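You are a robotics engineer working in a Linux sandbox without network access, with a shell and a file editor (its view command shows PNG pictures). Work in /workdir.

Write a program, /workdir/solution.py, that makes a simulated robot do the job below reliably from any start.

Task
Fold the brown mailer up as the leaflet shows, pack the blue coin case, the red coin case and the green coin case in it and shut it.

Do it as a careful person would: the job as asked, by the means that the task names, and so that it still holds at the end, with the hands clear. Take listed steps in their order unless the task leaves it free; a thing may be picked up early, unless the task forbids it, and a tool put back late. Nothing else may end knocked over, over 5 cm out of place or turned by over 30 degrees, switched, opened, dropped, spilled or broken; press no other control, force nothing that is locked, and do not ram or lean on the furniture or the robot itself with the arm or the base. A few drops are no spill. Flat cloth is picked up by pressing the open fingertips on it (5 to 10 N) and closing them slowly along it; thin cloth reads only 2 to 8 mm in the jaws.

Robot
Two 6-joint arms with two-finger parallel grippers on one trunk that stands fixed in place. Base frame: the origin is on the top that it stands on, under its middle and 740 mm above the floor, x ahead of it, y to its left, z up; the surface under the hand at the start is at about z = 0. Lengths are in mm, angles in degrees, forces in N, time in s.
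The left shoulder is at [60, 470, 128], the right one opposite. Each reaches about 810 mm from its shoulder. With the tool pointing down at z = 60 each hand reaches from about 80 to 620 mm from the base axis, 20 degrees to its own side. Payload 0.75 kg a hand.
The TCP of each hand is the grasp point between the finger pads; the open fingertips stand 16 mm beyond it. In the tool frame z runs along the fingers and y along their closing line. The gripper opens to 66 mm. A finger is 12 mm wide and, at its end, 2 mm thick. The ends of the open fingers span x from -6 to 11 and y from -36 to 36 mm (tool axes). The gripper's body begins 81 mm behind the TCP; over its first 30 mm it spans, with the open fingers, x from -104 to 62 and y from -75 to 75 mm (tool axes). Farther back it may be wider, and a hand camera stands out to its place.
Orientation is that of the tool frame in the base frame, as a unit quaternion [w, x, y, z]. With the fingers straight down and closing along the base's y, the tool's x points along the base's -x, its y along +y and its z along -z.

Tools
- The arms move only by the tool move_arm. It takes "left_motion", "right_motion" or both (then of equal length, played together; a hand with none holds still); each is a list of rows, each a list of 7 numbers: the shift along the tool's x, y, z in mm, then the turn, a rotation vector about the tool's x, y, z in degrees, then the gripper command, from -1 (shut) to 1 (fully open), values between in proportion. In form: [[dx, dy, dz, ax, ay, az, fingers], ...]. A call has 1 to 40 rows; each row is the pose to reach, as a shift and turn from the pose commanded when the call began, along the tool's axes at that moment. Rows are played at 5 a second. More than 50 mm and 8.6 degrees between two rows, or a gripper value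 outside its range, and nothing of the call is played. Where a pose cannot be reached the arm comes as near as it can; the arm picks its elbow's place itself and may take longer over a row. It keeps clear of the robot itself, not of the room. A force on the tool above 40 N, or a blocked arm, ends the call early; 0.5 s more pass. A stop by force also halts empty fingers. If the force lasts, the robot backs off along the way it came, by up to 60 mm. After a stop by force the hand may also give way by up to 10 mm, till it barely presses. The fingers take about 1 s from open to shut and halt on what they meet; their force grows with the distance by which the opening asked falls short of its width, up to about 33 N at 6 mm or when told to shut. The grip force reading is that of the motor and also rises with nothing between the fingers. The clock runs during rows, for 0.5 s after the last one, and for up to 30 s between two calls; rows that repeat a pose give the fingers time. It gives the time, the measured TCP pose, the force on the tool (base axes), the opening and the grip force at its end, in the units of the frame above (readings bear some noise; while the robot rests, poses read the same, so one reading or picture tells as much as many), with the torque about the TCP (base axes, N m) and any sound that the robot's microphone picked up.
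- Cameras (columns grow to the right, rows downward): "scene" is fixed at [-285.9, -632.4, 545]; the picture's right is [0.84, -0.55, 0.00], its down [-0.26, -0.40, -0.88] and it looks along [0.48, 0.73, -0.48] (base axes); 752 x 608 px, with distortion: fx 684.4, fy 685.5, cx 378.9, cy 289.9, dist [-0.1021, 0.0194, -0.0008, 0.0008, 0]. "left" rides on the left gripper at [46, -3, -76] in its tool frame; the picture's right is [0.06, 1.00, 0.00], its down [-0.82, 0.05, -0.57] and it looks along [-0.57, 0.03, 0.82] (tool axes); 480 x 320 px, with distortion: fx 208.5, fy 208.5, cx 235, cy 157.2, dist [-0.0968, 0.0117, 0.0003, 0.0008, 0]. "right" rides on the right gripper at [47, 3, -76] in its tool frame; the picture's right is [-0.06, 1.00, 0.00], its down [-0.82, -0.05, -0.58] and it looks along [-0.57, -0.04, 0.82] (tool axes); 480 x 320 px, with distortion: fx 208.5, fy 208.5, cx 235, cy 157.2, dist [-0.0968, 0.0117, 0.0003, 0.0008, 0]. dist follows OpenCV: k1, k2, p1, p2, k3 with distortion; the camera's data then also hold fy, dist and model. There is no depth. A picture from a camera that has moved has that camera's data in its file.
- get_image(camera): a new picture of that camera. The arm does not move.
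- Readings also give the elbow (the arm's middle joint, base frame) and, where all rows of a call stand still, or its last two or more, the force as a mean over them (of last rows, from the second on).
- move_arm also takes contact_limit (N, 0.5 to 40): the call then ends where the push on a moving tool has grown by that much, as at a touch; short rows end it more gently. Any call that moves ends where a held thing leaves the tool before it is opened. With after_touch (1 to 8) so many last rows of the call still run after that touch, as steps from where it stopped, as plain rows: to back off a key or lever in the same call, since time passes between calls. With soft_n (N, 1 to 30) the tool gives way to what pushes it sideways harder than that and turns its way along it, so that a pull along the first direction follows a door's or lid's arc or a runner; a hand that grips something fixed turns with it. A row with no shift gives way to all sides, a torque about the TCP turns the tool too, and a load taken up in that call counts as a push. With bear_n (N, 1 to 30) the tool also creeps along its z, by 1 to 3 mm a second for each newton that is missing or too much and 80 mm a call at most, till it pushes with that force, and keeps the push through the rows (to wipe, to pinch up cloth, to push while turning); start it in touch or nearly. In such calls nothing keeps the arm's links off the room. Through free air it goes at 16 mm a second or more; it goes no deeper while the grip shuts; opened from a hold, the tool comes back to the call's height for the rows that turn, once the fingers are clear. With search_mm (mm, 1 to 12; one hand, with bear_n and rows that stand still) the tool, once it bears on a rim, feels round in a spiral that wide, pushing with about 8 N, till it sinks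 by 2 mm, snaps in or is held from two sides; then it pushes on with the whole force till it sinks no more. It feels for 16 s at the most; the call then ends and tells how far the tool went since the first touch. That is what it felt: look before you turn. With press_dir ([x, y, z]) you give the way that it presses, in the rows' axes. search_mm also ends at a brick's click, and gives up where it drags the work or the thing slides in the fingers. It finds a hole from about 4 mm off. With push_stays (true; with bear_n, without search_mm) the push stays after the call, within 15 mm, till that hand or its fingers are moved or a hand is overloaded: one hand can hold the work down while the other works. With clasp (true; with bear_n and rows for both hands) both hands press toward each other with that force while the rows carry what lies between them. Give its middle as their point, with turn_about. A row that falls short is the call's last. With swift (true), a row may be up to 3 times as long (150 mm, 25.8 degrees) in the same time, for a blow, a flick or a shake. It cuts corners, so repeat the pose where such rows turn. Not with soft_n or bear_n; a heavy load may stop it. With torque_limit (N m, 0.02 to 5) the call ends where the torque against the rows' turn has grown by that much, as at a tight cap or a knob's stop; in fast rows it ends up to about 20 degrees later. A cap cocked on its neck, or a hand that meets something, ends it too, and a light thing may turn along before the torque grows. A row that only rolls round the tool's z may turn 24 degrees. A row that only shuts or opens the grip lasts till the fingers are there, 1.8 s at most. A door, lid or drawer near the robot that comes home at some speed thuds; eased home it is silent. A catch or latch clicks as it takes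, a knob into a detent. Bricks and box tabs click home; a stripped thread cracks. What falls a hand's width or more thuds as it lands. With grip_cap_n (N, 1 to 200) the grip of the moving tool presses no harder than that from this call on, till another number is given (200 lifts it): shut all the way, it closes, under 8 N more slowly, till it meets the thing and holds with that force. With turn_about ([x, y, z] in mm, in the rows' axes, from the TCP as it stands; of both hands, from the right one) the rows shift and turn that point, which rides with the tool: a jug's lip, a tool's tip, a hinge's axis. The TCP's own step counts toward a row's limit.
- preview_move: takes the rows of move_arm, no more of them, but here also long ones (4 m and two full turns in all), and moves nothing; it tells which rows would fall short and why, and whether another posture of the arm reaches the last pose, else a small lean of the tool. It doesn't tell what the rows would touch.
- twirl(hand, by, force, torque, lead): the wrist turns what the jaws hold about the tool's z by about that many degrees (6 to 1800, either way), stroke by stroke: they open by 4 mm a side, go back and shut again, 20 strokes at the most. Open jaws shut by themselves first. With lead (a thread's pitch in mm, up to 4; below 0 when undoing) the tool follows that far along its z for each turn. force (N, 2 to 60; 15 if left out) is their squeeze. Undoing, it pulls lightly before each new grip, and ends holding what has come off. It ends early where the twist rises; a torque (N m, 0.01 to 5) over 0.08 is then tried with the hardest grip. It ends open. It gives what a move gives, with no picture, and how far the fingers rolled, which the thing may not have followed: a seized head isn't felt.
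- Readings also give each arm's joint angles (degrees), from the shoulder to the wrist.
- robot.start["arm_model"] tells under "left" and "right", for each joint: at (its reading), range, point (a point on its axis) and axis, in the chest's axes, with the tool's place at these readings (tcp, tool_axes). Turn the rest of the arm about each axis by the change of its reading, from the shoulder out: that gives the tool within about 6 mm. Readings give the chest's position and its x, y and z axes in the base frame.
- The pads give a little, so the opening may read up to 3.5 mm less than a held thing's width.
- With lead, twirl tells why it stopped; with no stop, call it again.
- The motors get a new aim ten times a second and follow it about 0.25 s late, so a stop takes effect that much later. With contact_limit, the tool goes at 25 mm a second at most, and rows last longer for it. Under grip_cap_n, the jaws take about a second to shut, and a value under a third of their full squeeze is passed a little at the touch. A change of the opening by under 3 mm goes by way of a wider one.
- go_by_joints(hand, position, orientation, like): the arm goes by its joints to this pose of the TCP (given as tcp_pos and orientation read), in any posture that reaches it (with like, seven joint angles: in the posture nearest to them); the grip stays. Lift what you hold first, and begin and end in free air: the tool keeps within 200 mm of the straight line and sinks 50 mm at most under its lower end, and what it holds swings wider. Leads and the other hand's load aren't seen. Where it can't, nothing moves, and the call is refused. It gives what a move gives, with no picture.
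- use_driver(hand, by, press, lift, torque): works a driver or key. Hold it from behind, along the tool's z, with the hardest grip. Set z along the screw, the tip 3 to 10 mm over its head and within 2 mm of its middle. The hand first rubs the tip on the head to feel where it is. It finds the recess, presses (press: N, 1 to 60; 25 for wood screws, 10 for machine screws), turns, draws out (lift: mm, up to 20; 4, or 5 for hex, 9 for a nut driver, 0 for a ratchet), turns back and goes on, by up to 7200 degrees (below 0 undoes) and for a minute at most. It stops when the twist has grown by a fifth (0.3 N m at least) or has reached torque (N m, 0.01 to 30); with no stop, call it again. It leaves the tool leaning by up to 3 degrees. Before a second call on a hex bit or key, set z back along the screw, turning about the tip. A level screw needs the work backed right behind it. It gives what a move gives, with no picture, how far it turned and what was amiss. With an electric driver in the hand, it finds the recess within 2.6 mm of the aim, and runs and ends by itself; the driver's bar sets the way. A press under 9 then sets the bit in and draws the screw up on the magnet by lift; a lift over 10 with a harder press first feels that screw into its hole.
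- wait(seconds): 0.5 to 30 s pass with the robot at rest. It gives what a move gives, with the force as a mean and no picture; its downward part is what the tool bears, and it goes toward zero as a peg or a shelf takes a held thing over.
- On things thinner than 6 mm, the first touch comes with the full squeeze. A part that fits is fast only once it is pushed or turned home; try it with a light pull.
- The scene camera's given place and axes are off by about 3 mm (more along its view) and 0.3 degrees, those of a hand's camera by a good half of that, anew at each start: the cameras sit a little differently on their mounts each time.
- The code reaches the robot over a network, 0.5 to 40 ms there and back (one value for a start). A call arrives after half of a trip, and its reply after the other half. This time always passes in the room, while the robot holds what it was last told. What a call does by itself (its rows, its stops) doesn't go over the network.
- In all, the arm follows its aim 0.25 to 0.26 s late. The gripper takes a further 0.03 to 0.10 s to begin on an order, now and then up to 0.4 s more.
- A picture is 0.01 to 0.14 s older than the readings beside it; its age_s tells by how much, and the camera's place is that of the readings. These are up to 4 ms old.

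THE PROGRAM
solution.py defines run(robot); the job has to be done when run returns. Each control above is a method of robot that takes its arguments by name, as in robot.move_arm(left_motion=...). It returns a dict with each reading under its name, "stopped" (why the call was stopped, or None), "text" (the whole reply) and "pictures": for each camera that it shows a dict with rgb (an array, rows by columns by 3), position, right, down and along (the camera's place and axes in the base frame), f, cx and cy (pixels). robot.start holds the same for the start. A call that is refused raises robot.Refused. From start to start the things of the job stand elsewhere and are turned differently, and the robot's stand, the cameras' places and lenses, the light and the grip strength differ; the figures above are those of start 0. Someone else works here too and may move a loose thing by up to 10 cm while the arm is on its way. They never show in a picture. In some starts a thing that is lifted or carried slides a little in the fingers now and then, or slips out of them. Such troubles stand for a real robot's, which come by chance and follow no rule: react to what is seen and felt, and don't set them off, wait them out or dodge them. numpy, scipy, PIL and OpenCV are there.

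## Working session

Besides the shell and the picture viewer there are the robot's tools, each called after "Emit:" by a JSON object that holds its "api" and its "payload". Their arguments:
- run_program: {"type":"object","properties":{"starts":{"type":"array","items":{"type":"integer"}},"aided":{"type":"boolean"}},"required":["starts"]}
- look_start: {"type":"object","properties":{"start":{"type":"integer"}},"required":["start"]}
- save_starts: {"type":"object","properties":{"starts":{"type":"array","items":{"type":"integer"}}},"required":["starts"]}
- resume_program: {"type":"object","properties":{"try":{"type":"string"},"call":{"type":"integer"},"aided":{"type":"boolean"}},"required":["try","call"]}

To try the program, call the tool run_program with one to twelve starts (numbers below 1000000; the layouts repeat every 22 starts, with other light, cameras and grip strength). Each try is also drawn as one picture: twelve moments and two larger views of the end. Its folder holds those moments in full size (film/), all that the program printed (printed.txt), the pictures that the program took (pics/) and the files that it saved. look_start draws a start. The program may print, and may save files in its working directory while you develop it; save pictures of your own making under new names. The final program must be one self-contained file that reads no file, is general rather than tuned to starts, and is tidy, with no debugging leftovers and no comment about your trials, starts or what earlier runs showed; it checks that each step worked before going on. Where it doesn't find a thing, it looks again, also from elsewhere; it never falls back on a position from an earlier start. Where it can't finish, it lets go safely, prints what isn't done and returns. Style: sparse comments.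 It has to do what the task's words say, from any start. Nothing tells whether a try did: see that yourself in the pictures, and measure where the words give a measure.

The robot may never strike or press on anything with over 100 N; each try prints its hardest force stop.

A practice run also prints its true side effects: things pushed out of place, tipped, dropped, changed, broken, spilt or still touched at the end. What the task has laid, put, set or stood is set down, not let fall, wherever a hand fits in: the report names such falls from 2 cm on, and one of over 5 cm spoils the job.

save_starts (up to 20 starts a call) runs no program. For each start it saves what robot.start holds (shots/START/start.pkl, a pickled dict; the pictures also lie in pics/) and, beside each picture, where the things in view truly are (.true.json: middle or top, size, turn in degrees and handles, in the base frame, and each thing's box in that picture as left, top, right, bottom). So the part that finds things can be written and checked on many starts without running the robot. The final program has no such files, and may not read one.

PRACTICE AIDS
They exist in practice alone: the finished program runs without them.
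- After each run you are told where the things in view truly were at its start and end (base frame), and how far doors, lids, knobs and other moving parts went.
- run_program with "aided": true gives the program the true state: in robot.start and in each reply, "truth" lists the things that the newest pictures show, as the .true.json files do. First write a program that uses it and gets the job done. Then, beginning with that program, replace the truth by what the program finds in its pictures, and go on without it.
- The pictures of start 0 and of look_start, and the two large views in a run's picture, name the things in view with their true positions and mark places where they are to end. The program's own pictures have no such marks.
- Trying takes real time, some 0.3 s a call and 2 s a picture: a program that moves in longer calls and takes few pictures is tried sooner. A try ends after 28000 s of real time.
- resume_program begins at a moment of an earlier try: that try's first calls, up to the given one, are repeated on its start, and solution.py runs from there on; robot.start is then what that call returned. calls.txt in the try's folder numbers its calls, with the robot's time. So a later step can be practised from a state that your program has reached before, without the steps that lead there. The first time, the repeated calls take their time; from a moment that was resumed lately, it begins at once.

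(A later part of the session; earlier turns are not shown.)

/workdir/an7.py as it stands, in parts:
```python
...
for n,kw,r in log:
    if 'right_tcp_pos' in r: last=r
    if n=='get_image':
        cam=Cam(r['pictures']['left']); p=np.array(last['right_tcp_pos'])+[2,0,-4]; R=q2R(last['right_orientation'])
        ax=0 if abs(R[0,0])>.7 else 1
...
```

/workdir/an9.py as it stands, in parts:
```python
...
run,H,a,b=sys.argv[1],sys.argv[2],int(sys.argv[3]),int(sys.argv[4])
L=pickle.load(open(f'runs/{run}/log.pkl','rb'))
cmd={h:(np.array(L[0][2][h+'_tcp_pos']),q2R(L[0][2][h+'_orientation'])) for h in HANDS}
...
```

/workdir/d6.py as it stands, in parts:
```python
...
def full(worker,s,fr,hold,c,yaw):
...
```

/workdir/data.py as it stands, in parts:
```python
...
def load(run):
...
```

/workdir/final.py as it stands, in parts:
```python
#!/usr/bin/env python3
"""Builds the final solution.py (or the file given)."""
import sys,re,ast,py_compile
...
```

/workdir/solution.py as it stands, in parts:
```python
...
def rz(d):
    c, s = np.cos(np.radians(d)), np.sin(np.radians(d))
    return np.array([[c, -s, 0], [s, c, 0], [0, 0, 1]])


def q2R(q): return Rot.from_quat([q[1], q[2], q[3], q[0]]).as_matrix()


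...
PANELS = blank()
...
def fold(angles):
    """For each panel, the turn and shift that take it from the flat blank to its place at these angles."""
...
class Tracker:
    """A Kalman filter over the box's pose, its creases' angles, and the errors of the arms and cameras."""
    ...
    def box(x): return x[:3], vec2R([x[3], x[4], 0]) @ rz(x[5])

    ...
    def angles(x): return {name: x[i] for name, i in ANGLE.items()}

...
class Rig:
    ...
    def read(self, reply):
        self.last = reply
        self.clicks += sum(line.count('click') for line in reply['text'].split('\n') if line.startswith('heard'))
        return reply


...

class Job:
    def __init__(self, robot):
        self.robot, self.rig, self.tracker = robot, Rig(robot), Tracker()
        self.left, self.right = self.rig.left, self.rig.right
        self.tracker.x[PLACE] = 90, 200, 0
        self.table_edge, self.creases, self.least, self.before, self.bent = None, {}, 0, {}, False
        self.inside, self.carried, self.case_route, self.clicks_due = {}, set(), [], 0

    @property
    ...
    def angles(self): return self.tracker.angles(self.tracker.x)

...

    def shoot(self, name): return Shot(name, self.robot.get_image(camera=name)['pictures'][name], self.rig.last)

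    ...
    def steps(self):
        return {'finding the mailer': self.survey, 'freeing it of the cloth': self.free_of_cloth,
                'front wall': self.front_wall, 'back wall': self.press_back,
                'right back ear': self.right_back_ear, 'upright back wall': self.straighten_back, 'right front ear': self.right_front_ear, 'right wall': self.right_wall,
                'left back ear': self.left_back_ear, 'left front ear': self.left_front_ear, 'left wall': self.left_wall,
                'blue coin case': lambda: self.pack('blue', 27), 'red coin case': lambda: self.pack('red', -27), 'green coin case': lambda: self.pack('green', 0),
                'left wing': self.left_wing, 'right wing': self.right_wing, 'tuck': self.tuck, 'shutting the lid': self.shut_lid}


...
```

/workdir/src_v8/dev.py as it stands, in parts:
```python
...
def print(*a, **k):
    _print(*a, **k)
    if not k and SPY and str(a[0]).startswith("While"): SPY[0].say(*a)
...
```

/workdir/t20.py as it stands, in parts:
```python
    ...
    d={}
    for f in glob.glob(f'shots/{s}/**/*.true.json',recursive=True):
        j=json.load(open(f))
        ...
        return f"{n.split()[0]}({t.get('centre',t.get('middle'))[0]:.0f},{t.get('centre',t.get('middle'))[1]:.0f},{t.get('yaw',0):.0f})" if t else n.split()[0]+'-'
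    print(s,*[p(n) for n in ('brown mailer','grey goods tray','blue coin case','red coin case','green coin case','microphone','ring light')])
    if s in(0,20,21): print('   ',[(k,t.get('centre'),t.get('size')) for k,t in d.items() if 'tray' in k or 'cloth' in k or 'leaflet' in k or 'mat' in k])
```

View /workdir/shots/20/pics/000_scene.png

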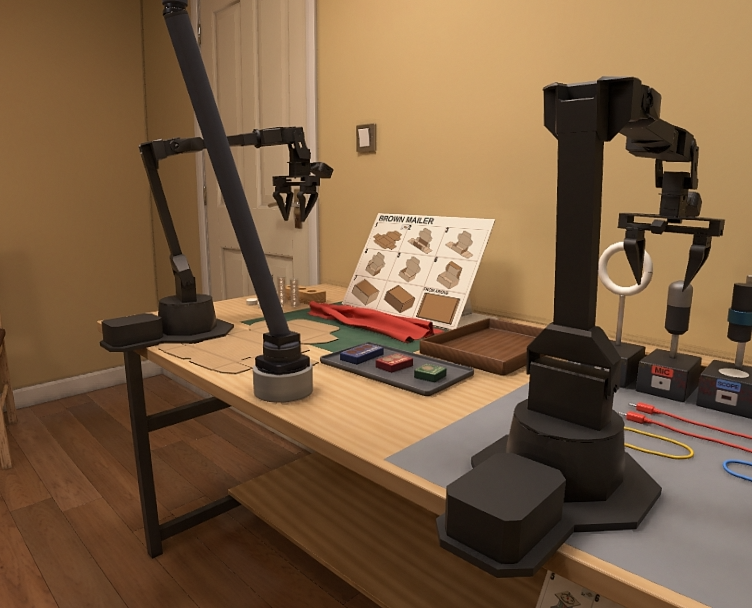

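```bash
cd /workdir && python3 - <<'E'
import cv2,glob,numpy as np
fs=sorted(glob.glob('runs/071_start130/pics/*.png'))
print(len(fs),[f.split('/')[-1] for f in fs[:40]])
ims=[]
for f in fs[:24]:
    im=cv2.resize(cv2.imread(f),(400,267)); cv2.putText(im,f.split('/')[-1],(4,260),0,.5,(255,255,0)); ims.append(im)
cv2.imwrite('v/b.png',np.vstack([np.hstack(ims[i:i+4]) for i in range(0,24,4)]))
E
cat src/find.py src/par.py; sed -n 640,668p src/job.py
```

```text
67 ['000_left.png', '000_right.png', '000_scene.png', '005_left.png', '007_left.png', '011_right.png', '014_right.png', '017_left.png', '020_left.png', '022_left.png', '032_left.png', '044_right.png', '046_left.png', '054_left.png', '055_right.png', '060_left.png', '066_left.png', '091_left.png', '092_right.png', '102_left.png', '103_right.png', '106_left.png', '107_right.png', '113_left.png', '114_right.png', '123_left.png', '131_right.png', '132_left.png', '133_scene.png', '146_left.png', '152_left.png', '160_right.png', '161_left.png', '162_scene.png', '168_right.png', '172_right.png', '180_right.png', '182_right.png', '188_right.png', '190_right.png']

CASES = {'blue': (84, 46), 'red': (60, 44), 'green': (44, 44)}
CASE_HEIGHT, TRAY = 16, 4
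# The card's glow warms all in the box. Each colour is sought there with the card balanced to this tint.
CARD_TINT = {'blue': (.78, .7, .485), 'red': (1, .725, .485), 'green': (.97, .725, .47)}

def coloured(rgb, colour):
    r, g, b = np.moveaxis(cv2.GaussianBlur(rgb.astype(np.float32), (0, 0), .7) + 6, 2, 0)
    if colour == 'blue': return (b > 1.03 * r) & (b > 1.05 * g)
    if colour == 'green': return (g > r) & (g > 1.13 * b)
    return (r > 1.45 * g) & (g - b < .27 * (r - g))

def sample(cam, image, points):
    uv = cam.project(points).astype(np.float32)
    return cv2.remap(image.astype(np.float32), uv[..., 0], uv[..., 1], cv2.INTER_LINEAR)

def plane(xs, ys, z): return np.stack([*np.meshgrid(xs, ys), np.full((len(ys), len(xs)), z)], 2)

def table_edge(tracker, shots):
    """Where the table begins, along x."""
    xs, slope = np.arange(-110, -20, .5), 0
    grid, (origin, B) = plane(xs, np.arange(60, 380, 2.), 0), tracker.box(tracker.x)
    cell = np.clip(np.round((((grid - origin) @ B)[..., :2] + [140, 220]) * 2), 0, 879).astype(int)
    for shot in shots:
        cam = tracker.placed(shot)
        bare = cv2.erode(np.uint8((SHEET[cell[..., 1], cell[..., 0]] < 0) & (sample(cam, shot.unhidden, grid) > .99)), np.ones((5, 21)))
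        slope += (np.gradient(sample(cam, shot.tone, grid), axis=1) * bare[..., None]).sum(0)
    return xs[np.argmax(gaussian_filter1d(np.linalg.norm(slope, axis=1), 3))]

class CaseView:
    """A picture that is searched for coin cases."""
    def __init__(self, shot, cam):
        self.cam, self.unhidden = cam, shot.unhidden
        self.masks = {colour: coloured(cam.rgb, colour) * shot.unhidden for colour in CASES}
        self.maps = np.array([np.where(shot.unhidden > 0, edge, .3) for edge in shot.edginess(.06)])

    def spots(self, colour, floor):
        """Places where a patch of this colour about as large as a case lies."""
        grid = plane(np.arange(-70, 370, 3.), np.arange(-430, 400, 3.), floor + 12)
        plan, r = sample(self.cam, self.masks[colour], grid), 3 * np.hypot(*np.mgrid[-24:25, -24:25])
        disc, ring = r < 48, (r > 58) & (r < 72)
        lump = cv2.filter2D(cv2.GaussianBlur(plan, (0, 0), 3), -1, disc / disc.sum() - 1.6 * ring / ring.sum())
        top = (lump == cv2.dilate(lump, np.ones((19, 19)))) & (lump > .03)
        return grid[top][np.argsort(-lump[top])[:3], :2]

    def scan(self, colour, floor, place, steps, turns):
        view, half, parts = (self.cam.p - [*place[:2], floor]) @ rz(place[2]), np.array(CASES[colour]) / 2, []
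        for out in cs(np.arange(0, 360, 90)).T:
            along = np.array([-out[1], out[0]])
            for z in [CASE_HEIGHT] + [0] * bool(view[:2] @ out > .15 * view[2]):
                parts += [[*(out + t * along) * half, floor + z, *along, 0] for t in np.linspace(-.8, .8, 9)]
        return scan(self.cam, self.maps, *np.split(np.array(parts), 2, 1), place, place[2], steps, turns)[0]

    def fit(self, colour, floor, spot, yaws, reach):
        """The best fit of a case's outline near a spot: how well its edges and its colour match, and its place."""
        best = max((self.scan(colour, floor, [*spot, yaw], np.arange(-reach, reach + 1, 2.), np.arange(-12, 15, 6.)) for yaw in yaws), key=lambda f: f[0])
        edges, *place = self.scan(colour, floor, best[1:], np.arange(-3, 3.1, .5), np.arange(-5, 5.1, 1))
        top = plane(*[np.linspace(-k, k, 20) / 2 for k in CASES[colour]], floor + 10) @ rz(place[2]).T + [*place[:2], 0]
        shares = {c: sample(self.cam, mask, top).mean() for c, mask in self.masks.items()}
        around = np.c_[cs(np.arange(0, 360, 10)).T * (np.array(CASES[colour]) * .7 + 14), np.full(36, floor + 10)] @ rz(place[2]).T + [*place[:2], 0]
        return edges, shares.pop(colour) - max(shares.values()) - 3 * sample(self.cam, self.masks[colour], around[None]).mean(), np.array(place)

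    def room(self, colour, grip):
        """How far it is from either side of a case to its neighbours, along the closing line of this grip."""
        others, rooms = sum(mask for c, mask in self.masks.items() if c != colour), []
        for side in 1, -1:
            lane = plane(np.arange(-24, 25, 2.), side * (CASES[colour][1] / 2 + np.arange(26)), TRAY + 12) @ rz(grip[3]).T + [*grip[:2], 0]
            taken, seen = (sample(self.cam, mask, lane).sum(1) for mask in (others, self.unhidden))
            rooms.append(np.argmax(np.r_[taken > .3 * seen + 1, True]))
        return np.array(rooms)

def find_case(views, colour, floor):
    """The place and bearing of a coin case, or None."""
    found = [(0, None)]
    for view in views:
        for spot in view.spots(colour, floor):
            edges, tint, place = view.fit(colour, floor, spot, range(0, 180, 30), 22)
            if edges > .7 and tint > .08: found.append((edges + .3 * min(tint, .5), place))
    return max(found, key=lambda f: f[0])[1]

HANDS = ('left', 'right')
ZERO_SPREAD = np.array([.8, .5, .7, 1.6, 1.3, 2.8])
PLAY_SPREAD = np.array([.1, .07, .13, .12, .2, .15])
TRUST, CLUTTER = .3, .25
FINGER = np.array([[-18, -1, -38], [-5, -1, 16], [10, -1, 16], [10, 2, 16], [18, 24, -36]])

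    def look_inside(self, sought):
        """Notes for each coin case in the box the points of the floor plan that it covers."""
        R, inside = self.right, {}
        plan = plane(np.arange(-46, 47, 2.), np.arange(-78, 79, 2.), CARD + CASE_HEIGHT)
        beside = self.at(-15, -110, 100, -12, -15, 0, 66)
        via = [beside if R.aim[2] > 60 else np.r_[R.aim[:2], 80, R.aim[3:]]]
        for v in 5, -30:
            R.travel(*via, self.at(0, v, 84, 0, -15, 0, 66))
            cam, via = self.tracker.placed(self.look(R)), []
            grid, glare = self.placed(plan), cam.rgb.min(2) > 190
            card = np.median(sample(cam, cam.rgb, grid)[np.abs(plan[..., 1]) > 62], 0)
            for colour in self.carried:
                points = plan[sample(cam, coloured(cam.rgb / card * card[0] * CARD_TINT[colour], colour) & ~glare, grid) > .5][:, :2]
                if len(points) > 50: inside[colour] = points
            self.robot.say('      inside', {c: len(p) for c, p in inside.items()})  # dev
            if sought in inside: break
        self.inside = inside
        R.travel(beside)

    def seek_case(self, colour):
        R = self.right
        for view in spot(290, -130, 130, 10, 5, 0), spot(290, -260, 130, -10, 5, 0), spot(200, -200, 200, 0, -5, -5), spot(300, 0, 150, 0, 0, -15):
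            R.travel(view)
            place = find_case([CaseView(*self.view(name)) for name in ('right', 'scene')], colour, TRAY)
            self.log_case(colour, place)  # dev
            if place is not None: return place
        raise Stuck(f'the {colour} coin case was not found')
```

```bash
cd /workdir && cat lg.py | head -30; cat > t21.py <<'E'
import pickle,glob,sys,numpy as np,json
exec(open('solution.py').read().split('class Job')[0])
np.set_printoptions(precision=0,suppress=True,linewidth=200)
# tray displacement in earlier runs
for d in sorted(glob.glob('runs/0[56789]*/log.pkl'))[-70:]:
    s=int(d.split('start')[1].split('/')[0])
    if s%22 not in (4,18,10,2,5,14,8,9,12,3): continue
    log=pickle.load(open(d,'rb'))
    tr=[(i,t['centre'][:2],t['yaw']) for i,(n,k,r) in enumerate(log) for t in (r.get('truth') or []) if t['name']=='grey goods tray']
    if not tr: continue
    c=np.array([[a*75,b*135] for a in(1,-1) for b in (1,-1)])@rz(tr[0][2])[:2,:2].T+tr[0][1]
    mv=[(i,p,y) for (i,p,y),(j,q,z) in zip(tr[1:],tr) if np.hypot(*np.subtract(p,q))>1.5]
    print(d.split('/')[1],s%22,len(log),tr[0],'top corner',c[np.argmax(c[:,1])],mv)
E
python3 t21.py
```

```text
import sys,pickle,numpy as np
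np.set_printoptions(precision=1,suppress=True,linewidth=200)
run,a,b=sys.argv[1],int(sys.argv[2]),int(sys.argv[3]); hands=sys.argv[4:] or ['left','right']
import glob
log=pickle.load(open(glob.glob(f'/workdir/runs/{run}')[0]+'/log.pkl','rb'))
for i in range(a,min(b+1,len(log))):
    n,kw,r=log[i]
    s=f'{i} {n[:6]} '+' '.join(f'{k[0]}{len(v)}' for k,v in kw.items() if k.endswith('motion'))+f" t={r.get('t')}"
    for h in hands:
        if h+'_tcp_pos' in r: s+=f" {h[0]}{np.array(r[h+'_tcp_pos'])} F{np.array(r[h+'_ft_force']).round(0)} g{r[h+'_finger_gap']}"
    for t in r.get('truth') or []:
        if t['name']=='brown mailer': s+=f" box{np.array(t['centre'][:2])} {t['yaw']}"
    print(s)
053_start5 5 137 (0, [153.0, -144.0], -88.0) top corner [285. -64.] []
055_start24 2 123 (23, [145.0, -145.0], -85.0) top corner [273. -59.] []
056_start24 2 125 (24, [145.0, -145.0], -85.0) top corner [273. -59.] []
057_start24 2 140 (24, [145.0, -145.0], -85.0) top corner [273. -59.] []
058_start24 2 128 (24, [145.0, -145.0], -85.0) top corner [273. -59.] []
059_start24 2 107 (24, [145.0, -145.0], -85.0) top corner [273. -59.] []
060_start24 2 229 (24, [145.0, -145.0], -85.0) top corner [273. -59.] []
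061_start47 3 361 (1, [104.0, -162.0], -101.0) top corner [-14. -63.] []
061_start49 5 290 (0, [153.0, -144.0], -88.0) top corner [285. -64.] []
061_start56 12 363 (0, [141.0, -157.0], -92.0) top corner [  9. -77.] []
061_start58 14 303 (1, [128.0, -144.0], 95.0) top corner [256. -58.] []
061_start62 18 341 (0, [184.0, -141.0], -156.0) top corner [198.  13.] [(226, [203.0, -158.0], -163.0)]
062_start47 3 69 (1, [104.0, -162.0], -101.0) top corner [-14. -63.] []
062_start49 5 83 (0, [153.0, -144.0], -88.0) top corner [285. -64.] []
062_start5 5 97 (0, [153.0, -144.0], -88.0) top corner [285. -64.] []
062_start71 5 86 (0, [153.0, -144.0], -88.0) top corner [285. -64.] []
065_start68 2 357 (0, [145.0, -145.0], -85.0) top corner [273. -59.] []
065_start69 3 386 (0, [104.0, -162.0], -101.0) top corner [-14. -63.] []
065_start70 4 361 (0, [171.0, -151.0], -163.0) top corner [203.   0.] [(233, [179.0, -160.0], -166.0)]
065_start74 8 355 (0, [148.0, -191.0], -179.0) top corner [221. -55.] []
065_start75 9 374 (0, [144.0, -153.0], -91.0) top corner [ 10. -76.] []
065_start76 10 353 (0, [215.0, -161.0], 4.0) top corner [280. -21.] []
065_start93 5 416 (0, [153.0, -144.0], -88.0) top corner [285. -64.] []
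066_start78 12 314 (0, [141.0, -157.0], -92.0) top corner [  9. -77.] []
066_start80 14 402 (0, [128.0, -144.0], 95.0) top corner [256. -58.] []
066_start84 18 385 (0, [184.0, -141.0], -156.0) top corner [198.  13.] [(228, [201.0, -157.0], -162.0)]
070_start115 5 452 (0, [153.0, -144.0], -88.0) top corner [285. -64.] []
070_start122 12 399 (1, [141.0, -157.0], -92.0) top corner [  9. -77.] []
070_start128 18 370 (0, [184.0, -141.0], -156.0) top corner [198.  13.] [(225, [204.0, -158.0], -163.0)]
070_start78 12 407 (0, [141.0, -157.0], -92.0) top corner [  9. -77.] []
```

```bash
cd /workdir && cat > t22.py <<'E'
import pickle,glob,sys,numpy as np,json
exec(open('solution.py').read().split('class Job')[0])
np.set_printoptions(precision=0,suppress=True,linewidth=200)
im=np.full((1200,1200,3),255,np.uint8)
def px(p): return np.int32(np.c_[(450-p[:,1])*1.4,(520-p[:,0])*1.4])
for run in ('070_start104','070_start122','070_start126'):
    marks=pickle.load(open(f'runs/{run}/marks.pkl','rb')); log=pickle.load(open(f'runs/{run}/log.pkl','rb'))
    for n,tag,x,est in marks:
        if not est or 'survey' in tag or 'cloth' in tag: continue
        o,B=Tracker.box(x); F=fold(Tracker.angles(x))
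        for name,(_,_,_,out) in PANELS.items():
            A,t=F[name]; P=(np.c_[out,np.zeros(len(out))]@A.T+t)@B.T+o
            if P[:,2].min()<20: cv2.polylines(im,[px(P)],True,(60,120,170),1)
    mk=[(n,tag) for n,tag,x,est in marks]
    for i,(n,k,r) in enumerate(log):
        if 'right_tcp_pos' not in r or n=='get_image': continue
        tag=next((t for m,t in mk if m>=i),'')
        p=np.array(r['right_tcp_pos']); R=q2R(r['right_orientation']); g=r['right_finger_gap']/2
        pts=np.array([[2,s*g,16] for s in(1,-1)]+[[a,b,-81] for a in(-104,62) for b in (-75,75)])@R.T+p
        for j,q in enumerate(pts):
            if q[2]<28: cv2.circle(im,tuple(map(int,px(q[None])[0])),3,(0,0,255) if j<2 else (255,0,255),-1)
for s in range(22):
    d={}
    for f in glob.glob(f'shots/{s}/**/*.true.json',recursive=True):
        j=json.load(open(f))
        for t in (j if isinstance(j,list) else j.get('things',j.get('truth',[]))): d[t['name']]=t
    b,g=np.array(d['blue coin case']['centre'][:2]),np.array(d['green coin case']['centre'][:2])
    yaw=d['blue coin case']['yaw']-3
    c=np.array([[75,135],[75,-135],[-75,-135],[-75,135]])@rz(yaw)[:2,:2].T+(b+g)/2
    cv2.polylines(im,[px(c)],True,(0,150,0),1); t=c[np.argmax(c[:,1])]; print(s,t,c[:,1].min().round(),end='; ')
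    cv2.putText(im,str(s),tuple(map(int,px(t[None])[0])),0,.5,(0,100,0))
for v in range(-400,500,100):
    cv2.line(im,*[tuple(map(int,p)) for p in px(np.array([[-100,v],[520,v]]))],(200,200,200)); cv2.putText(im,str(v),tuple(map(int,px(np.array([[500,v]]))[0])),0,.5,(0,0,0))
    cv2.line(im,*[tuple(map(int,p)) for p in px(np.array([[v,-400],[v,450]]))],(200,200,200)); cv2.putText(im,str(v),tuple(map(int,px(np.array([[v,440]]))[0])),0,.5,(0,0,0))
cv2.imwrite('v/b.png',im[:900])
E
python3 t22.py
```

```text
0 [  49. -116.] -373.0; 1 [ 74. -59.] -358.0; 2 [273. -58.] -231.0; 3 [-15. -63.] -261.0; 4 [204.   0.] -302.0; 5 [285. -64.] -224.0; 6 [  16. -106.] -266.0; 7 [ 228. -106.] -357.0; 8 [221. -55.] -327.0; 9 [ 10. -75.] -230.0; 10 [280. -21.] -301.0; 11 [187. -82.] -368.0; 12 [  9. -77.] -236.0; 13 [  84. -124.] -408.0; 14 [256. -58.] -230.0; 15 [  24. -144.] -343.0; 16 [187. -82.] -387.0; 17 [ 292. -169.] -337.0; 18 [197.  12.] -295.0; 19 [  35. -111.] -358.0; 20 [289.  82.] -194.0; 21 [217. -87.] -340.0; 
```

View /workdir/v/b.png

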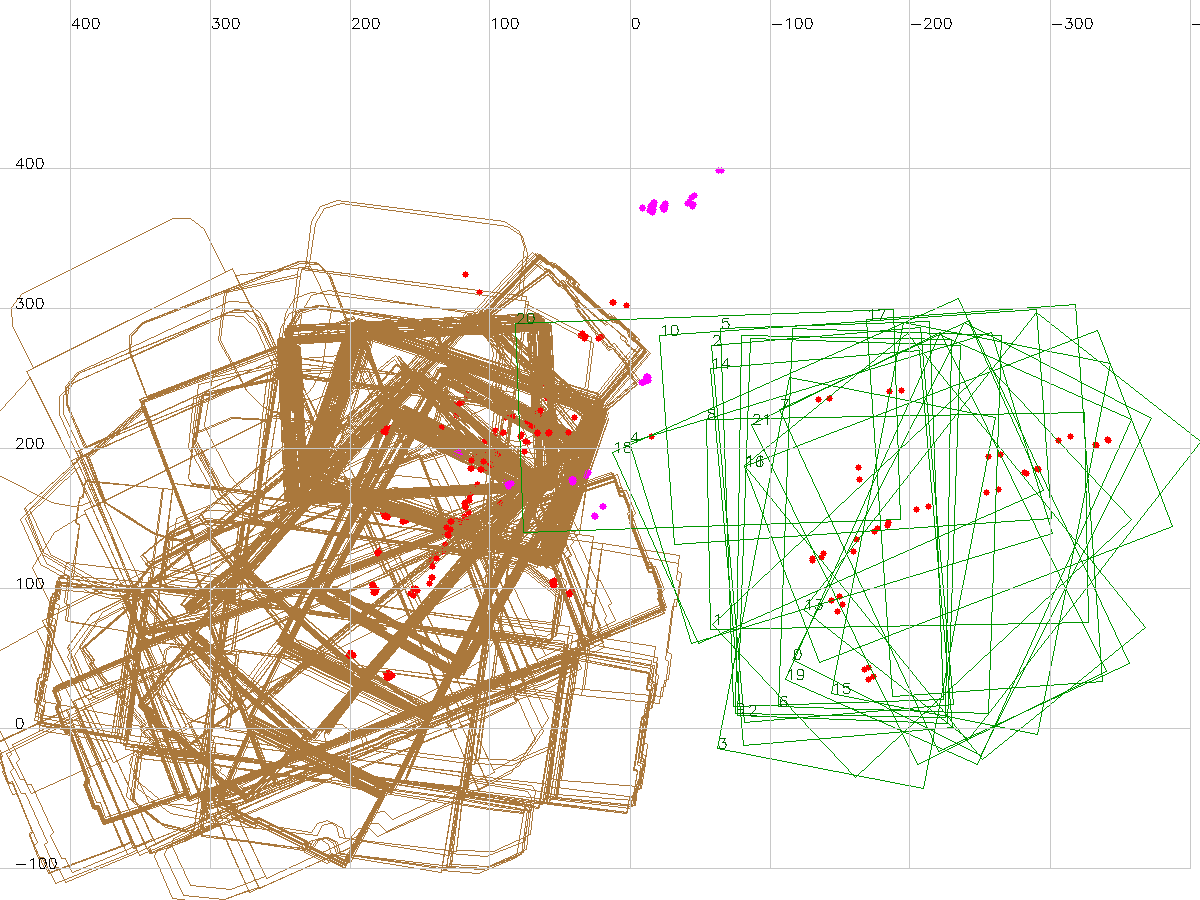

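```bash
cd /workdir && cat pv.py | head -40; python3 - <<'E'
import cv2,glob,numpy as np,pickle
ims=[]
for f in ['runs/071_start130/pics/000_right.png','runs/071_start130/pics/011_right.png','runs/071_start130/pics/014_right.png']:
    ims.append(cv2.imread(f))
for run in ['070_start128','070_start104','070_start78']:
    log=pickle.load(open(f'runs/{run}/log.pkl','rb'))
    import re
    notes=open(f'runs/{run}/notes.txt').read()
    ns=[int(x) for x in re.findall(r'\[(\d+)\]   case',notes)]
    for n in (ns[0]-1,ns[0],ns[-3]-1):
        k=list(log[n][2].get('pictures',{}))
        if k: ims.append(cv2.resize(log[n][2]['pictures'][k[0]]['rgb'][...,::-1],(480,320)))
while len(ims)%3: ims.append(ims[0]*0)
cv2.imwrite('v/a.png',np.vstack([np.hstack(ims[i:i+3]) for i in range(0,len(ims),3)]))
E
```

```text
"""pv.py RUN n1,n2,... [scale] [cols]: logged pictures with the estimate drawn in (n or n- for plain)"""
from tv import *
import glob
ims=[];labs=[]
for arg in sys.argv[1].split('+'):
    run,ns=arg.split(':'); d=glob.glob(f'/workdir/runs/{run}')[0]; log=pickle.load(open(d+'/log.pkl','rb')); marks=pickle.load(open(d+'/marks.pkl','rb'))
    n0=int([l for l in open(d+'/notes.txt') if l.startswith('==')][0].split()[2])
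    for n in ns.split(','):
        plain=n.endswith('-'); n=int(n.rstrip('-')); name,kw,r=log[n-n0]; last=[l[2] for l in log[:n-n0] if l[0]!='get_image'][-1]
        s=Shot(kw['camera'],r['pictures'][kw['camera']],last); m=next(m for m in marks if m[0]>=n); T=Tracker()
        sc=float(sys.argv[2]) if len(sys.argv)>2 else 1
        if s.name=='scene': sc*=.64
        ims.append(cv2.resize(s.cam.rgb,None,fx=sc,fy=sc,interpolation=cv2.INTER_AREA) if plain else overlay(T,s,m[2],sc=sc)); labs.append(f'{run} {n} {s.name} {m[1][:20]}')
sheet(ims,int(sys.argv[3]) if len(sys.argv)>3 else 3,labels=labs)
```

View /workdir/v/a.png

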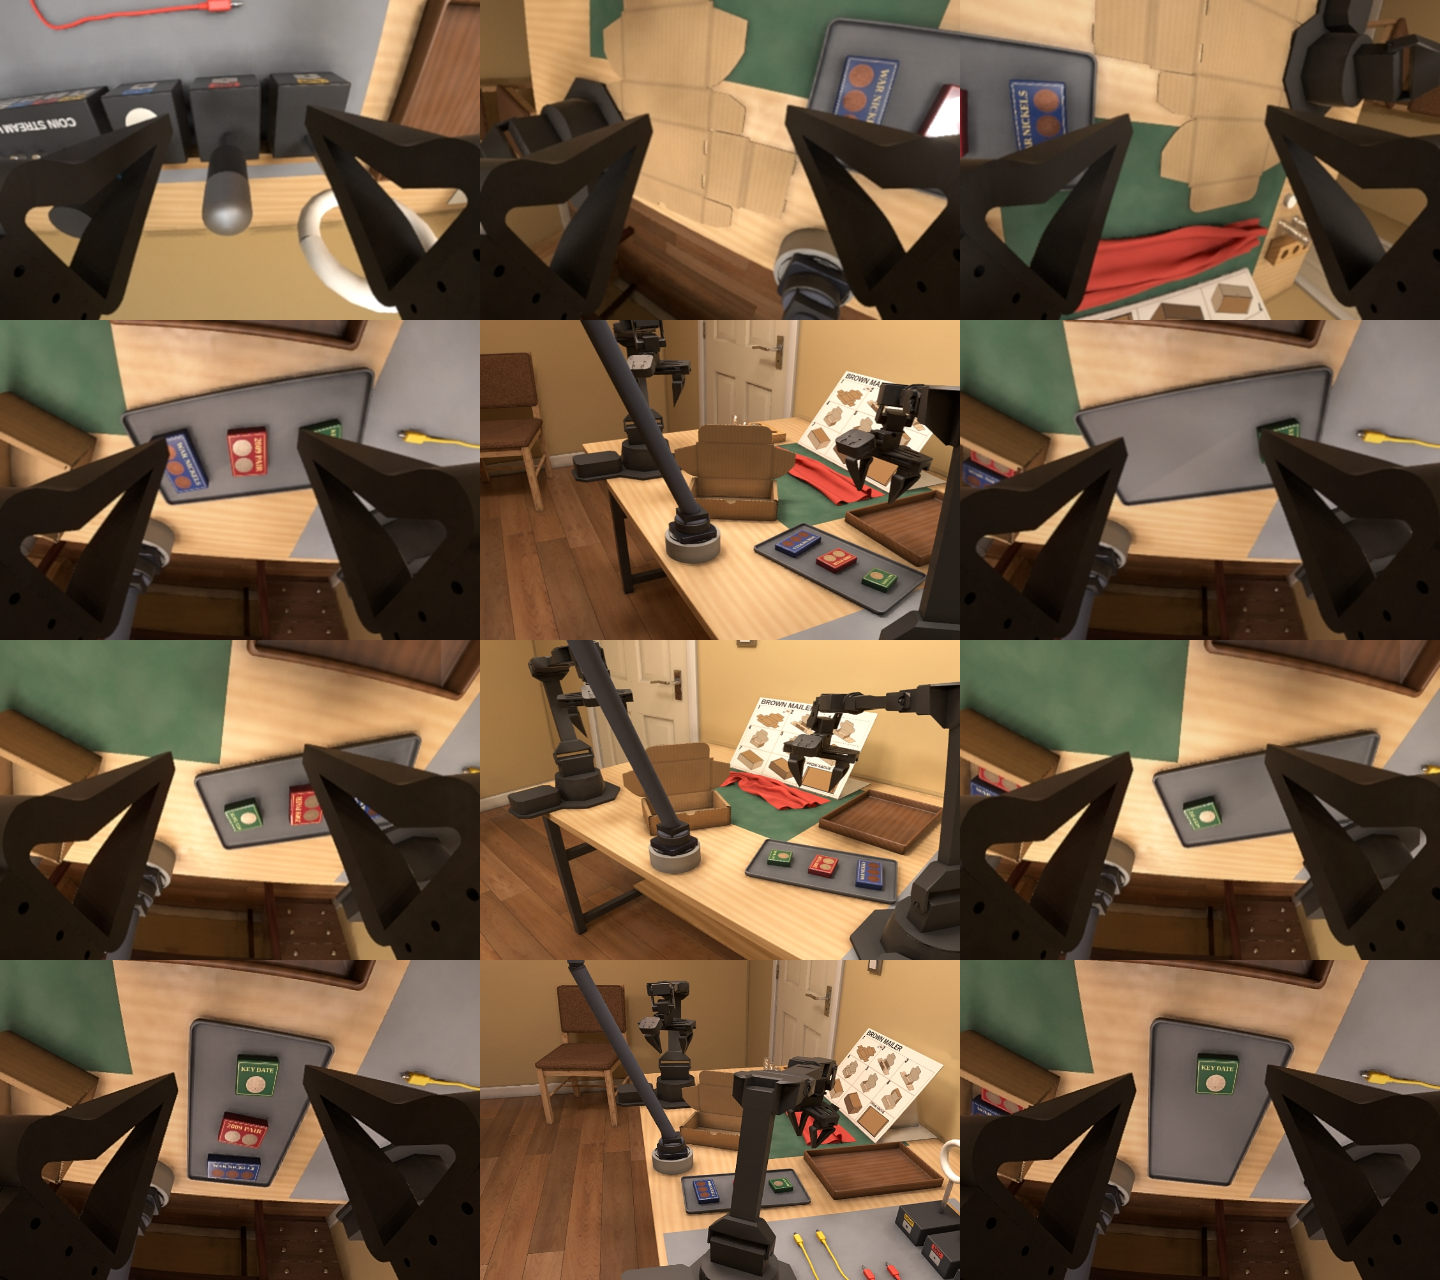

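```bash
cd /workdir && cat tv.py; cat t17.py | head -40; cat src/cam.py; sed -n 1,74p src/kin.py | grep -n "^[A-Z]\|^def"; cat fake.py
```

```text
"""Offline helpers for the tracker."""
import time,sys,pickle
for f in 'kin cam box par eye find arm'.split(): exec(open(f'/workdir/src/{f}.py').read())
from data import *
from sheet import sheet
np.set_printoptions(precision=1,suppress=True,linewidth=200)
def truth_state(d,T):
    b=d['box']; x=T.x
    x[:6]=[*b['centre'][:2],0,0,0,(b['yaw']+270)%360-180]
    for n,i in ANGLE.items(): x[i]=d['angles'].get(n,0)
    return x
def overlay(T,shot,x,share=None,col=(0,255,0),im=None,sc=1):
    im=cv2.resize(shot.cam.rgb,None,fx=sc,fy=sc,interpolation=cv2.INTER_CUBIC) if im is None else im
    uv,along,line,width,J=T.edges(shot,x)
    if len(uv)<1: return im
    at,worth=shot.peaks(uv,along,line,width,6); ok=((np.abs(at)<np.hypot(1.2,.7*width)[:,None])*worth).max(1)>.3
    for p,a,o,l in zip(uv,along,ok,line):
        p=(p+.5)*sc-.5
        cv2.line(im,tuple(np.int32((p-a*1.5*sc)*16)),tuple(np.int32((p+a*1.5*sc)*16)),((0,255,255) if l else col) if o else (255,0,255),1,cv2.LINE_AA,4)
    return im
def masked(shot,sc=1):
    im=shot.cam.rgb.copy(); e=cv2.morphologyEx(shot.free.astype(np.uint8),cv2.MORPH_GRADIENT,np.ones((2,2)))>0; im[e]=(60,90,255)
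    return cv2.resize(im,None,fx=sc,fy=sc,interpolation=cv2.INTER_CUBIC)
from tv import *
import glob,base64
exec(open('src/job.py').read())
def key_of(k):
    k = k.replace('brown mailer ', ''); s = 1 if k.startswith('left ') else -1 if k.startswith('right ') else 0; n = k.split(' ', 1)[1] if s else k
    n = {'outer wall': 'outer', 'inner wall': 'inner', 'wall top': 'top', 'lid wing': 'wing', 'back wall': 'back', 'front wall': 'front', 'tuck flap': 'tuck'}.get(n, n)
    return (n, s) if s else n
CRE={'right_wing':{('wing',-1):96},'tuck':{'tuck':54},'upright_back_wall':{'back':84},'right_wall':{('outer',-1):90,('top',-1):80,('inner',-1):100},'left_wall':{('outer',1):90,('top',1):80,('inner',1):100},'front_wall':{'front':83},
 'right_back_ear':{('back ear',-1):88},'left_back_ear':{('back ear',1):88},'right_front_ear':{('front ear',-1):88},'left_front_ear':{('front ear',1):88}}
for d in sorted(glob.glob('runs/05[4-9]*')+glob.glob('runs/06*')):
    if 'start49' in d or 'TROUBLE' not in open(d+'/notes.txt').read(): continue
    log=pickle.load(open(d+'/log.pkl','rb')); marks=pickle.load(open(d+'/marks.pkl','rb'))
    L=[l.split() for l in open(d+'/notes.txt') if l.startswith('==')]; n0=int(L[0][2]); seen=set()
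    for k,(n,tag,x,est) in enumerate(marks):
        if tag!='find_box': continue
        step=[l[1] for l in L if int(l[2])<n][-1]
        if step in seen or 'freeing' in step: continue
        seen.add(step)
        S=pickle.loads(base64.b64decode(pickle.load(open(d+f'/snap_{step}.pkl','rb'))[2])); i=n-n0
        s=Shot('left',log[i][2]['pictures']['left'],log[i-1][2]); tr=log[i][2]['truth']; b=[t for t in tr if t['name']=='brown mailer'][0]; true=np.r_[b['centre'][:2],(b['yaw']+270)%360-180]
        ta={key_of(t['name']):t['now'] for t in tr if 'now' in t and 'mailer' in t['name']}
        out=''
        for sp in 0,4:
            J=Job.__new__(Job); T=J.tracker=Tracker(); T.x=marks[k-1][2].copy(); T.P=S['tracker'][1].copy(); J.creases=CRE.get(step,{}); J.loosen(0)
            for name in 'front','back','lid','tuck':
                if T.x[ANGLE['back']]>30: T.doubt(ANGLE[name],sp)
            T.x[1]=min(T.x[1]+40,260)-40
            ok=T.locate([s],130,60,J.guesses()); a=J.angles
            out+=f" | {int(ok)} {T.x[PLACE]-true} q{T.quality[1]:.2f} "+' '.join(f"{nm[0] if isinstance(nm,str) else nm[0][:3]}{a[nm]-ta[nm]:.0f}" for nm in ['back','lid','tuck',*[c for c in J.creases if not isinstance(c,str)][:1]] if nm in ta)
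        print(d[5:],n,step[:10],out)
    del log
import copy
import cv2

class Cam:
    """A picture with its lens; C holds the camera's right, down and along as columns."""
    def __init__(self, pic):
        self.rgb = np.asarray(pic['rgb'])
        self.p = np.array(pic['position'], float)
        u, _, vt = np.linalg.svd(np.array([pic['right'], pic['down'], pic['along']], float).T)
        self.C = u @ vt
        self.f = np.array([pic['f'], pic.get('fy', pic['f'])], float)
        self.c = np.array([pic['cx'], pic['cy']], float)
        self.dist = np.array(pic.get('dist', [0] * 5), float)
        self.h, self.w = self.rgb.shape[:2]

    def project(self, X, p=None, C=None):
        Y = (np.asarray(X, float) - (self.p if p is None else p)) @ (self.C if C is None else C)
        z = np.maximum(Y[..., 2], 1e-3)
        x, y = np.clip(Y[..., 0] / z, -2.2, 2.2), np.clip(Y[..., 1] / z, -2.2, 2.2)
        k1, k2, p1, p2, k3 = self.dist
        r = x * x + y * y
        g = 1 + r * (k1 + r * (k2 + r * k3))
        uv = np.stack([x * g + 2 * p1 * x * y + p2 * (r + 2 * x * x), y * g + p1 * (r + 2 * y * y) + 2 * p2 * x * y], -1)
        return np.where(((Y[..., 2] > 5) & (r < 4))[..., None], uv * self.f + self.c, -1e3)
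5:def rot(axis, deg):
8:def ry(d):
11:def rz(d):
14:def q2R(q): return Rot.from_quat([q[1], q[2], q[3], q[0]]).as_matrix()
15:def R2q(R):
18:def rvec(R): return Rot.from_matrix(R).as_rotvec(degrees=True)
19:def vec2R(v): return Rot.from_rotvec(v, degrees=True).as_matrix()
20:def unit(v): return v / np.linalg.norm(v)
21:def cs(deg): return np.array([np.cos(np.radians(deg)), np.sin(np.radians(deg))])
23:SHOULDER = {'left': np.array([60., 470., 128.]), 'right': np.array([60., -470., 128.])}
24:SIDE = {'left': 1, 'right': -1}
25:UPPER, FORE, HAND, CRANK = 305.94, 300.0, 199.7, 11.31
26:LIMITS = np.array([[-175, 175], [-104, 70], [2, 178], [-175, 175], [-105, 126], [-175, 175]], float)
28:def chain(hand, q):
43:def fk(hand, q): return chain(hand, q)[2:]
45:def jacobian(hand, q):
49:def ik(hand, p, R, like=None):
69:def joints(reading, hand): return np.array(reading[hand + '_joint angles'])[[0, 1, 3, 4, 5, 6]]
71:def read_joints(reading, hand):
"""Runs the job against a kinematic stand-in and reports the least clearances."""
import sys,pickle,subprocess,os
import des3, numpy as np
from des3 import clear
subprocess.run(['python3','/workdir/mk.py','out=/tmp/sol.py']+[a for a in sys.argv[1:] if a.startswith(('until','parts','snap','faults','troubles'))],check=True,stdout=subprocess.DEVNULL)
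opt=dict(a.split('=') for a in sys.argv[1:])
G={}; exec(open('/tmp/sol.py').read(),G)
class Fake:
    fake=1
    class Refused(Exception): pass
    def __init__(s,n):
        s.start=pickle.load(open(f'/workdir/shots/{n}/start.pkl','rb')); s.r=dict(s.start); s.t=0; s.job=None
        import json,glob
        for f in glob.glob(f'/workdir/shots/{n}/**/*.true.json',recursive=True):
            d=json.load(open(f)); d=d if isinstance(d,list) else d.get('things',d)
            for t in d:
                if 'coin case' in t['name'] and 'yaw' in t: s.__dict__.setdefault('cases',{})[t['name'].split()[0]]=np.array([*t['centre'][:2],t['yaw']],float)
                if t['name']=='brown mailer': s.place0=np.array([*t['centre'][:2],(t['yaw']+270)%360-180],float)
        s.frames=[]
    def local(s,job,x):
        B=G['rz'](job.place[2]); return [*(B.T@(x[:3]-[*job.place[:2],0])),x[3]-job.place[2],*(B[:2,:2].T@x[4:6]),x[6]]
    def wait(s,seconds): s.t+=seconds; return dict(s.r,t=s.t,text='',stopped=None)
    def go_by_joints(s,hand,**kw):
        s.t+=2; p,R=np.array(kw['position']),G['q2R'](kw['orientation']); s.r[hand+'_tcp_pos']=p.tolist(); s.r[hand+'_orientation']=kw['orientation']; s.r[hand+'_joint angles']=kw['like']
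        return dict(s.r,t=s.t,text='',stopped=None)
    def move_arm(s,**kw):
        job=s.job
        if 'snap' in opt and not s.t: s.r=dict(job.rig.last)
        for a in (job.left,job.right):
            if a.hand+'_motion' not in kw: continue
            s.t+=(len(kw[a.hand+'_motion'])*.2+.5)/sum(k.endswith('motion') for k in kw)
            p,R=G['fk'](a.hand,a.q_aim); z=a.aim[2]
            s.r[a.hand+'_tcp_pos']=p.tolist(); s.r[a.hand+'_orientation']=G['R2q'](R); s.r[a.hand+'_joint angles']=np.insert(a.q_aim,2,0).tolist()
            s.r[a.hand+'_ft_force']=[0,0,3-a.aim[9] if a.aim[9] else 3+(9 if any(f.function=='press' and z<f.frame.f_locals['z'] for f in inspect.stack()) else 0)]; s.r[a.hand+'_finger_gap']=max(a.aim[6],44 if any(f.function in ('pack','put_case_back') for f in inspect.stack()) else 8 if any(f.function=='take_side' for f in inspect.stack()) else 2)
        return dict(s.r,t=s.t,text='heard: click'*any(f.function=='side_wall' and f.frame.f_locals.get('more',0)>=int(opt.get('more',2)) for f in inspect.stack()),stopped=None)
fk=Fake(int(opt.get('start',7))); lim=float(opt.get('lim',12))
J=G['Job']
def f_look(self,*arms,moved=0,guesses=([],)):
    for part in guesses[0]: self.tracker.expect(*part)
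J.look=f_look; J.log=J.log_case=J.shoot=lambda *a:None
def f_note(self,tag,*a):
    if tag in G['FAULTS']: G['FAULTS'].remove(tag); print('FAULT',tag); raise G['Stuck'](tag)
J.note=f_note; J.trouble=lambda s,e:print('TROUBLE',e)
def f_locate(self,shots,r,t,guesses):
    if not hasattr(fk,'found'): fk.found=1; self.x[G['PLACE']]=fk.place0
    else:
        self.x[G['PLACE']]=fk.keep-[30,0,0]*np.array(any(f.function=='free_of_cloth' for f in inspect.stack()))
        for part in guesses[0 if fk.job.least==79 else int(opt.get('g',2))%len(guesses)]: self.expect(*part)
    return True
fb=J.find_box
def f_fb(self): fk.keep=self.place; return fb(self)
J.find_box=f_fb
G['Tracker'].locate=f_locate; G['table_edge']=lambda *a:-64.5
class C: rgb=np.ones((1,1,3))
G['Tracker'].placed=lambda *a:C
class CS(str):
    def __and__(s,o): return s
G['coloured']=lambda rgb,c:CS(c)
def f_sample(cam,c,pts):
    fs=[f.function for f in inspect.stack()]
    if not isinstance(c,str): return np.ones((*pts.shape[:2],3))
    if 'look_inside' in fs:
        fr=next(f.frame for f in inspect.stack() if f.function=='pack').f_locals
        if 'down' in fr: fk.__dict__.setdefault('packed',set()).add(fr['colour'])
        pl=next(f.frame for f in inspect.stack() if f.function=='look_inside').f_locals['plan']
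        return (c in getattr(fk,'packed',()))*(np.abs(pl[...,1]-{'blue':27,'red':-27,'green':0}[c])<22)*1.
    if 'push_cloth_back' in fs:
        fk.pushes=getattr(fk,'pushes',0)+1
        return (pts[...,0]>[320,330,400][min(fk.pushes-1,2)])*(np.abs(pts[...,1]-[280,60,0][min(fk.pushes-1,2)])<20)*1.
    return (pts[...,0]>372)*1.
G['sample']=f_sample
class FV:
    def room(self,*a): return np.array([26,26])
    def __init__(s,*a): pass
    def fit(s,colour,floor,at,*a): return (.9,.5,fk.cases[colour]) if floor<9 else (.8,.3,np.r_[at,0])
G['CaseView']=FV; G['find_case']=lambda v,colour,f:fk.cases[colour]
init=G['Job'].__init__
def init2(self,robot): init(self,robot); fk.job=self
G['Job'].__init__=init2
play=G['Arm'].play
import inspect
def play2(self,rows0,**kw):
    rows={self:rows0}
    job=fk.job; n=max(map(len,rows.values())); worst={}; F=des3.fold(job.angles)
    for i in range(n if not any(f.function in ('carry',) for f in inspect.stack()) else 0):
        hands={a.hand:fk.local(job,(rows[a][min(i,len(rows[a])-1)] if a in rows else a.aim)) for a in (job.left,job.right)}
        for k,v in clear(job.angles,hands,job.place[:2],job.place[2],F=F).items():
            if k[0] in 'LR' and not any(a.hand[0].upper()==k[0] for a in rows): continue
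            if '/' in k and k[0] in 'LR' and not kw.get('swift') and k.split('/')[1][0] in 'f': continue
            if v<worst.get(k,(lim,))[0]: worst[k]=(v,i)
    if worst:
        fr=[f for f in inspect.stack()[1:] if 'self' in f.frame.f_locals and f.frame.f_locals['self'] is job]
        print(f'  t={fk.t:.0f}','<'.join(f.function for f in fr),'swift' if kw.get('swift') else '',f'n={n}',' '.join(f'{k}={v:.0f}@{i}' for k,(v,i) in sorted(worst.items(),key=lambda t:t[1])[:6]))
    return play(self,rows0,**kw)
G['Arm'].play=play2
os.makedirs('/tmp/fk',exist_ok=True); os.chdir('/tmp/fk'); G['run'](fk); print(''.join(l for l in open('notes.txt') if l.startswith(('ERROR','GAVE','== end'))))
```

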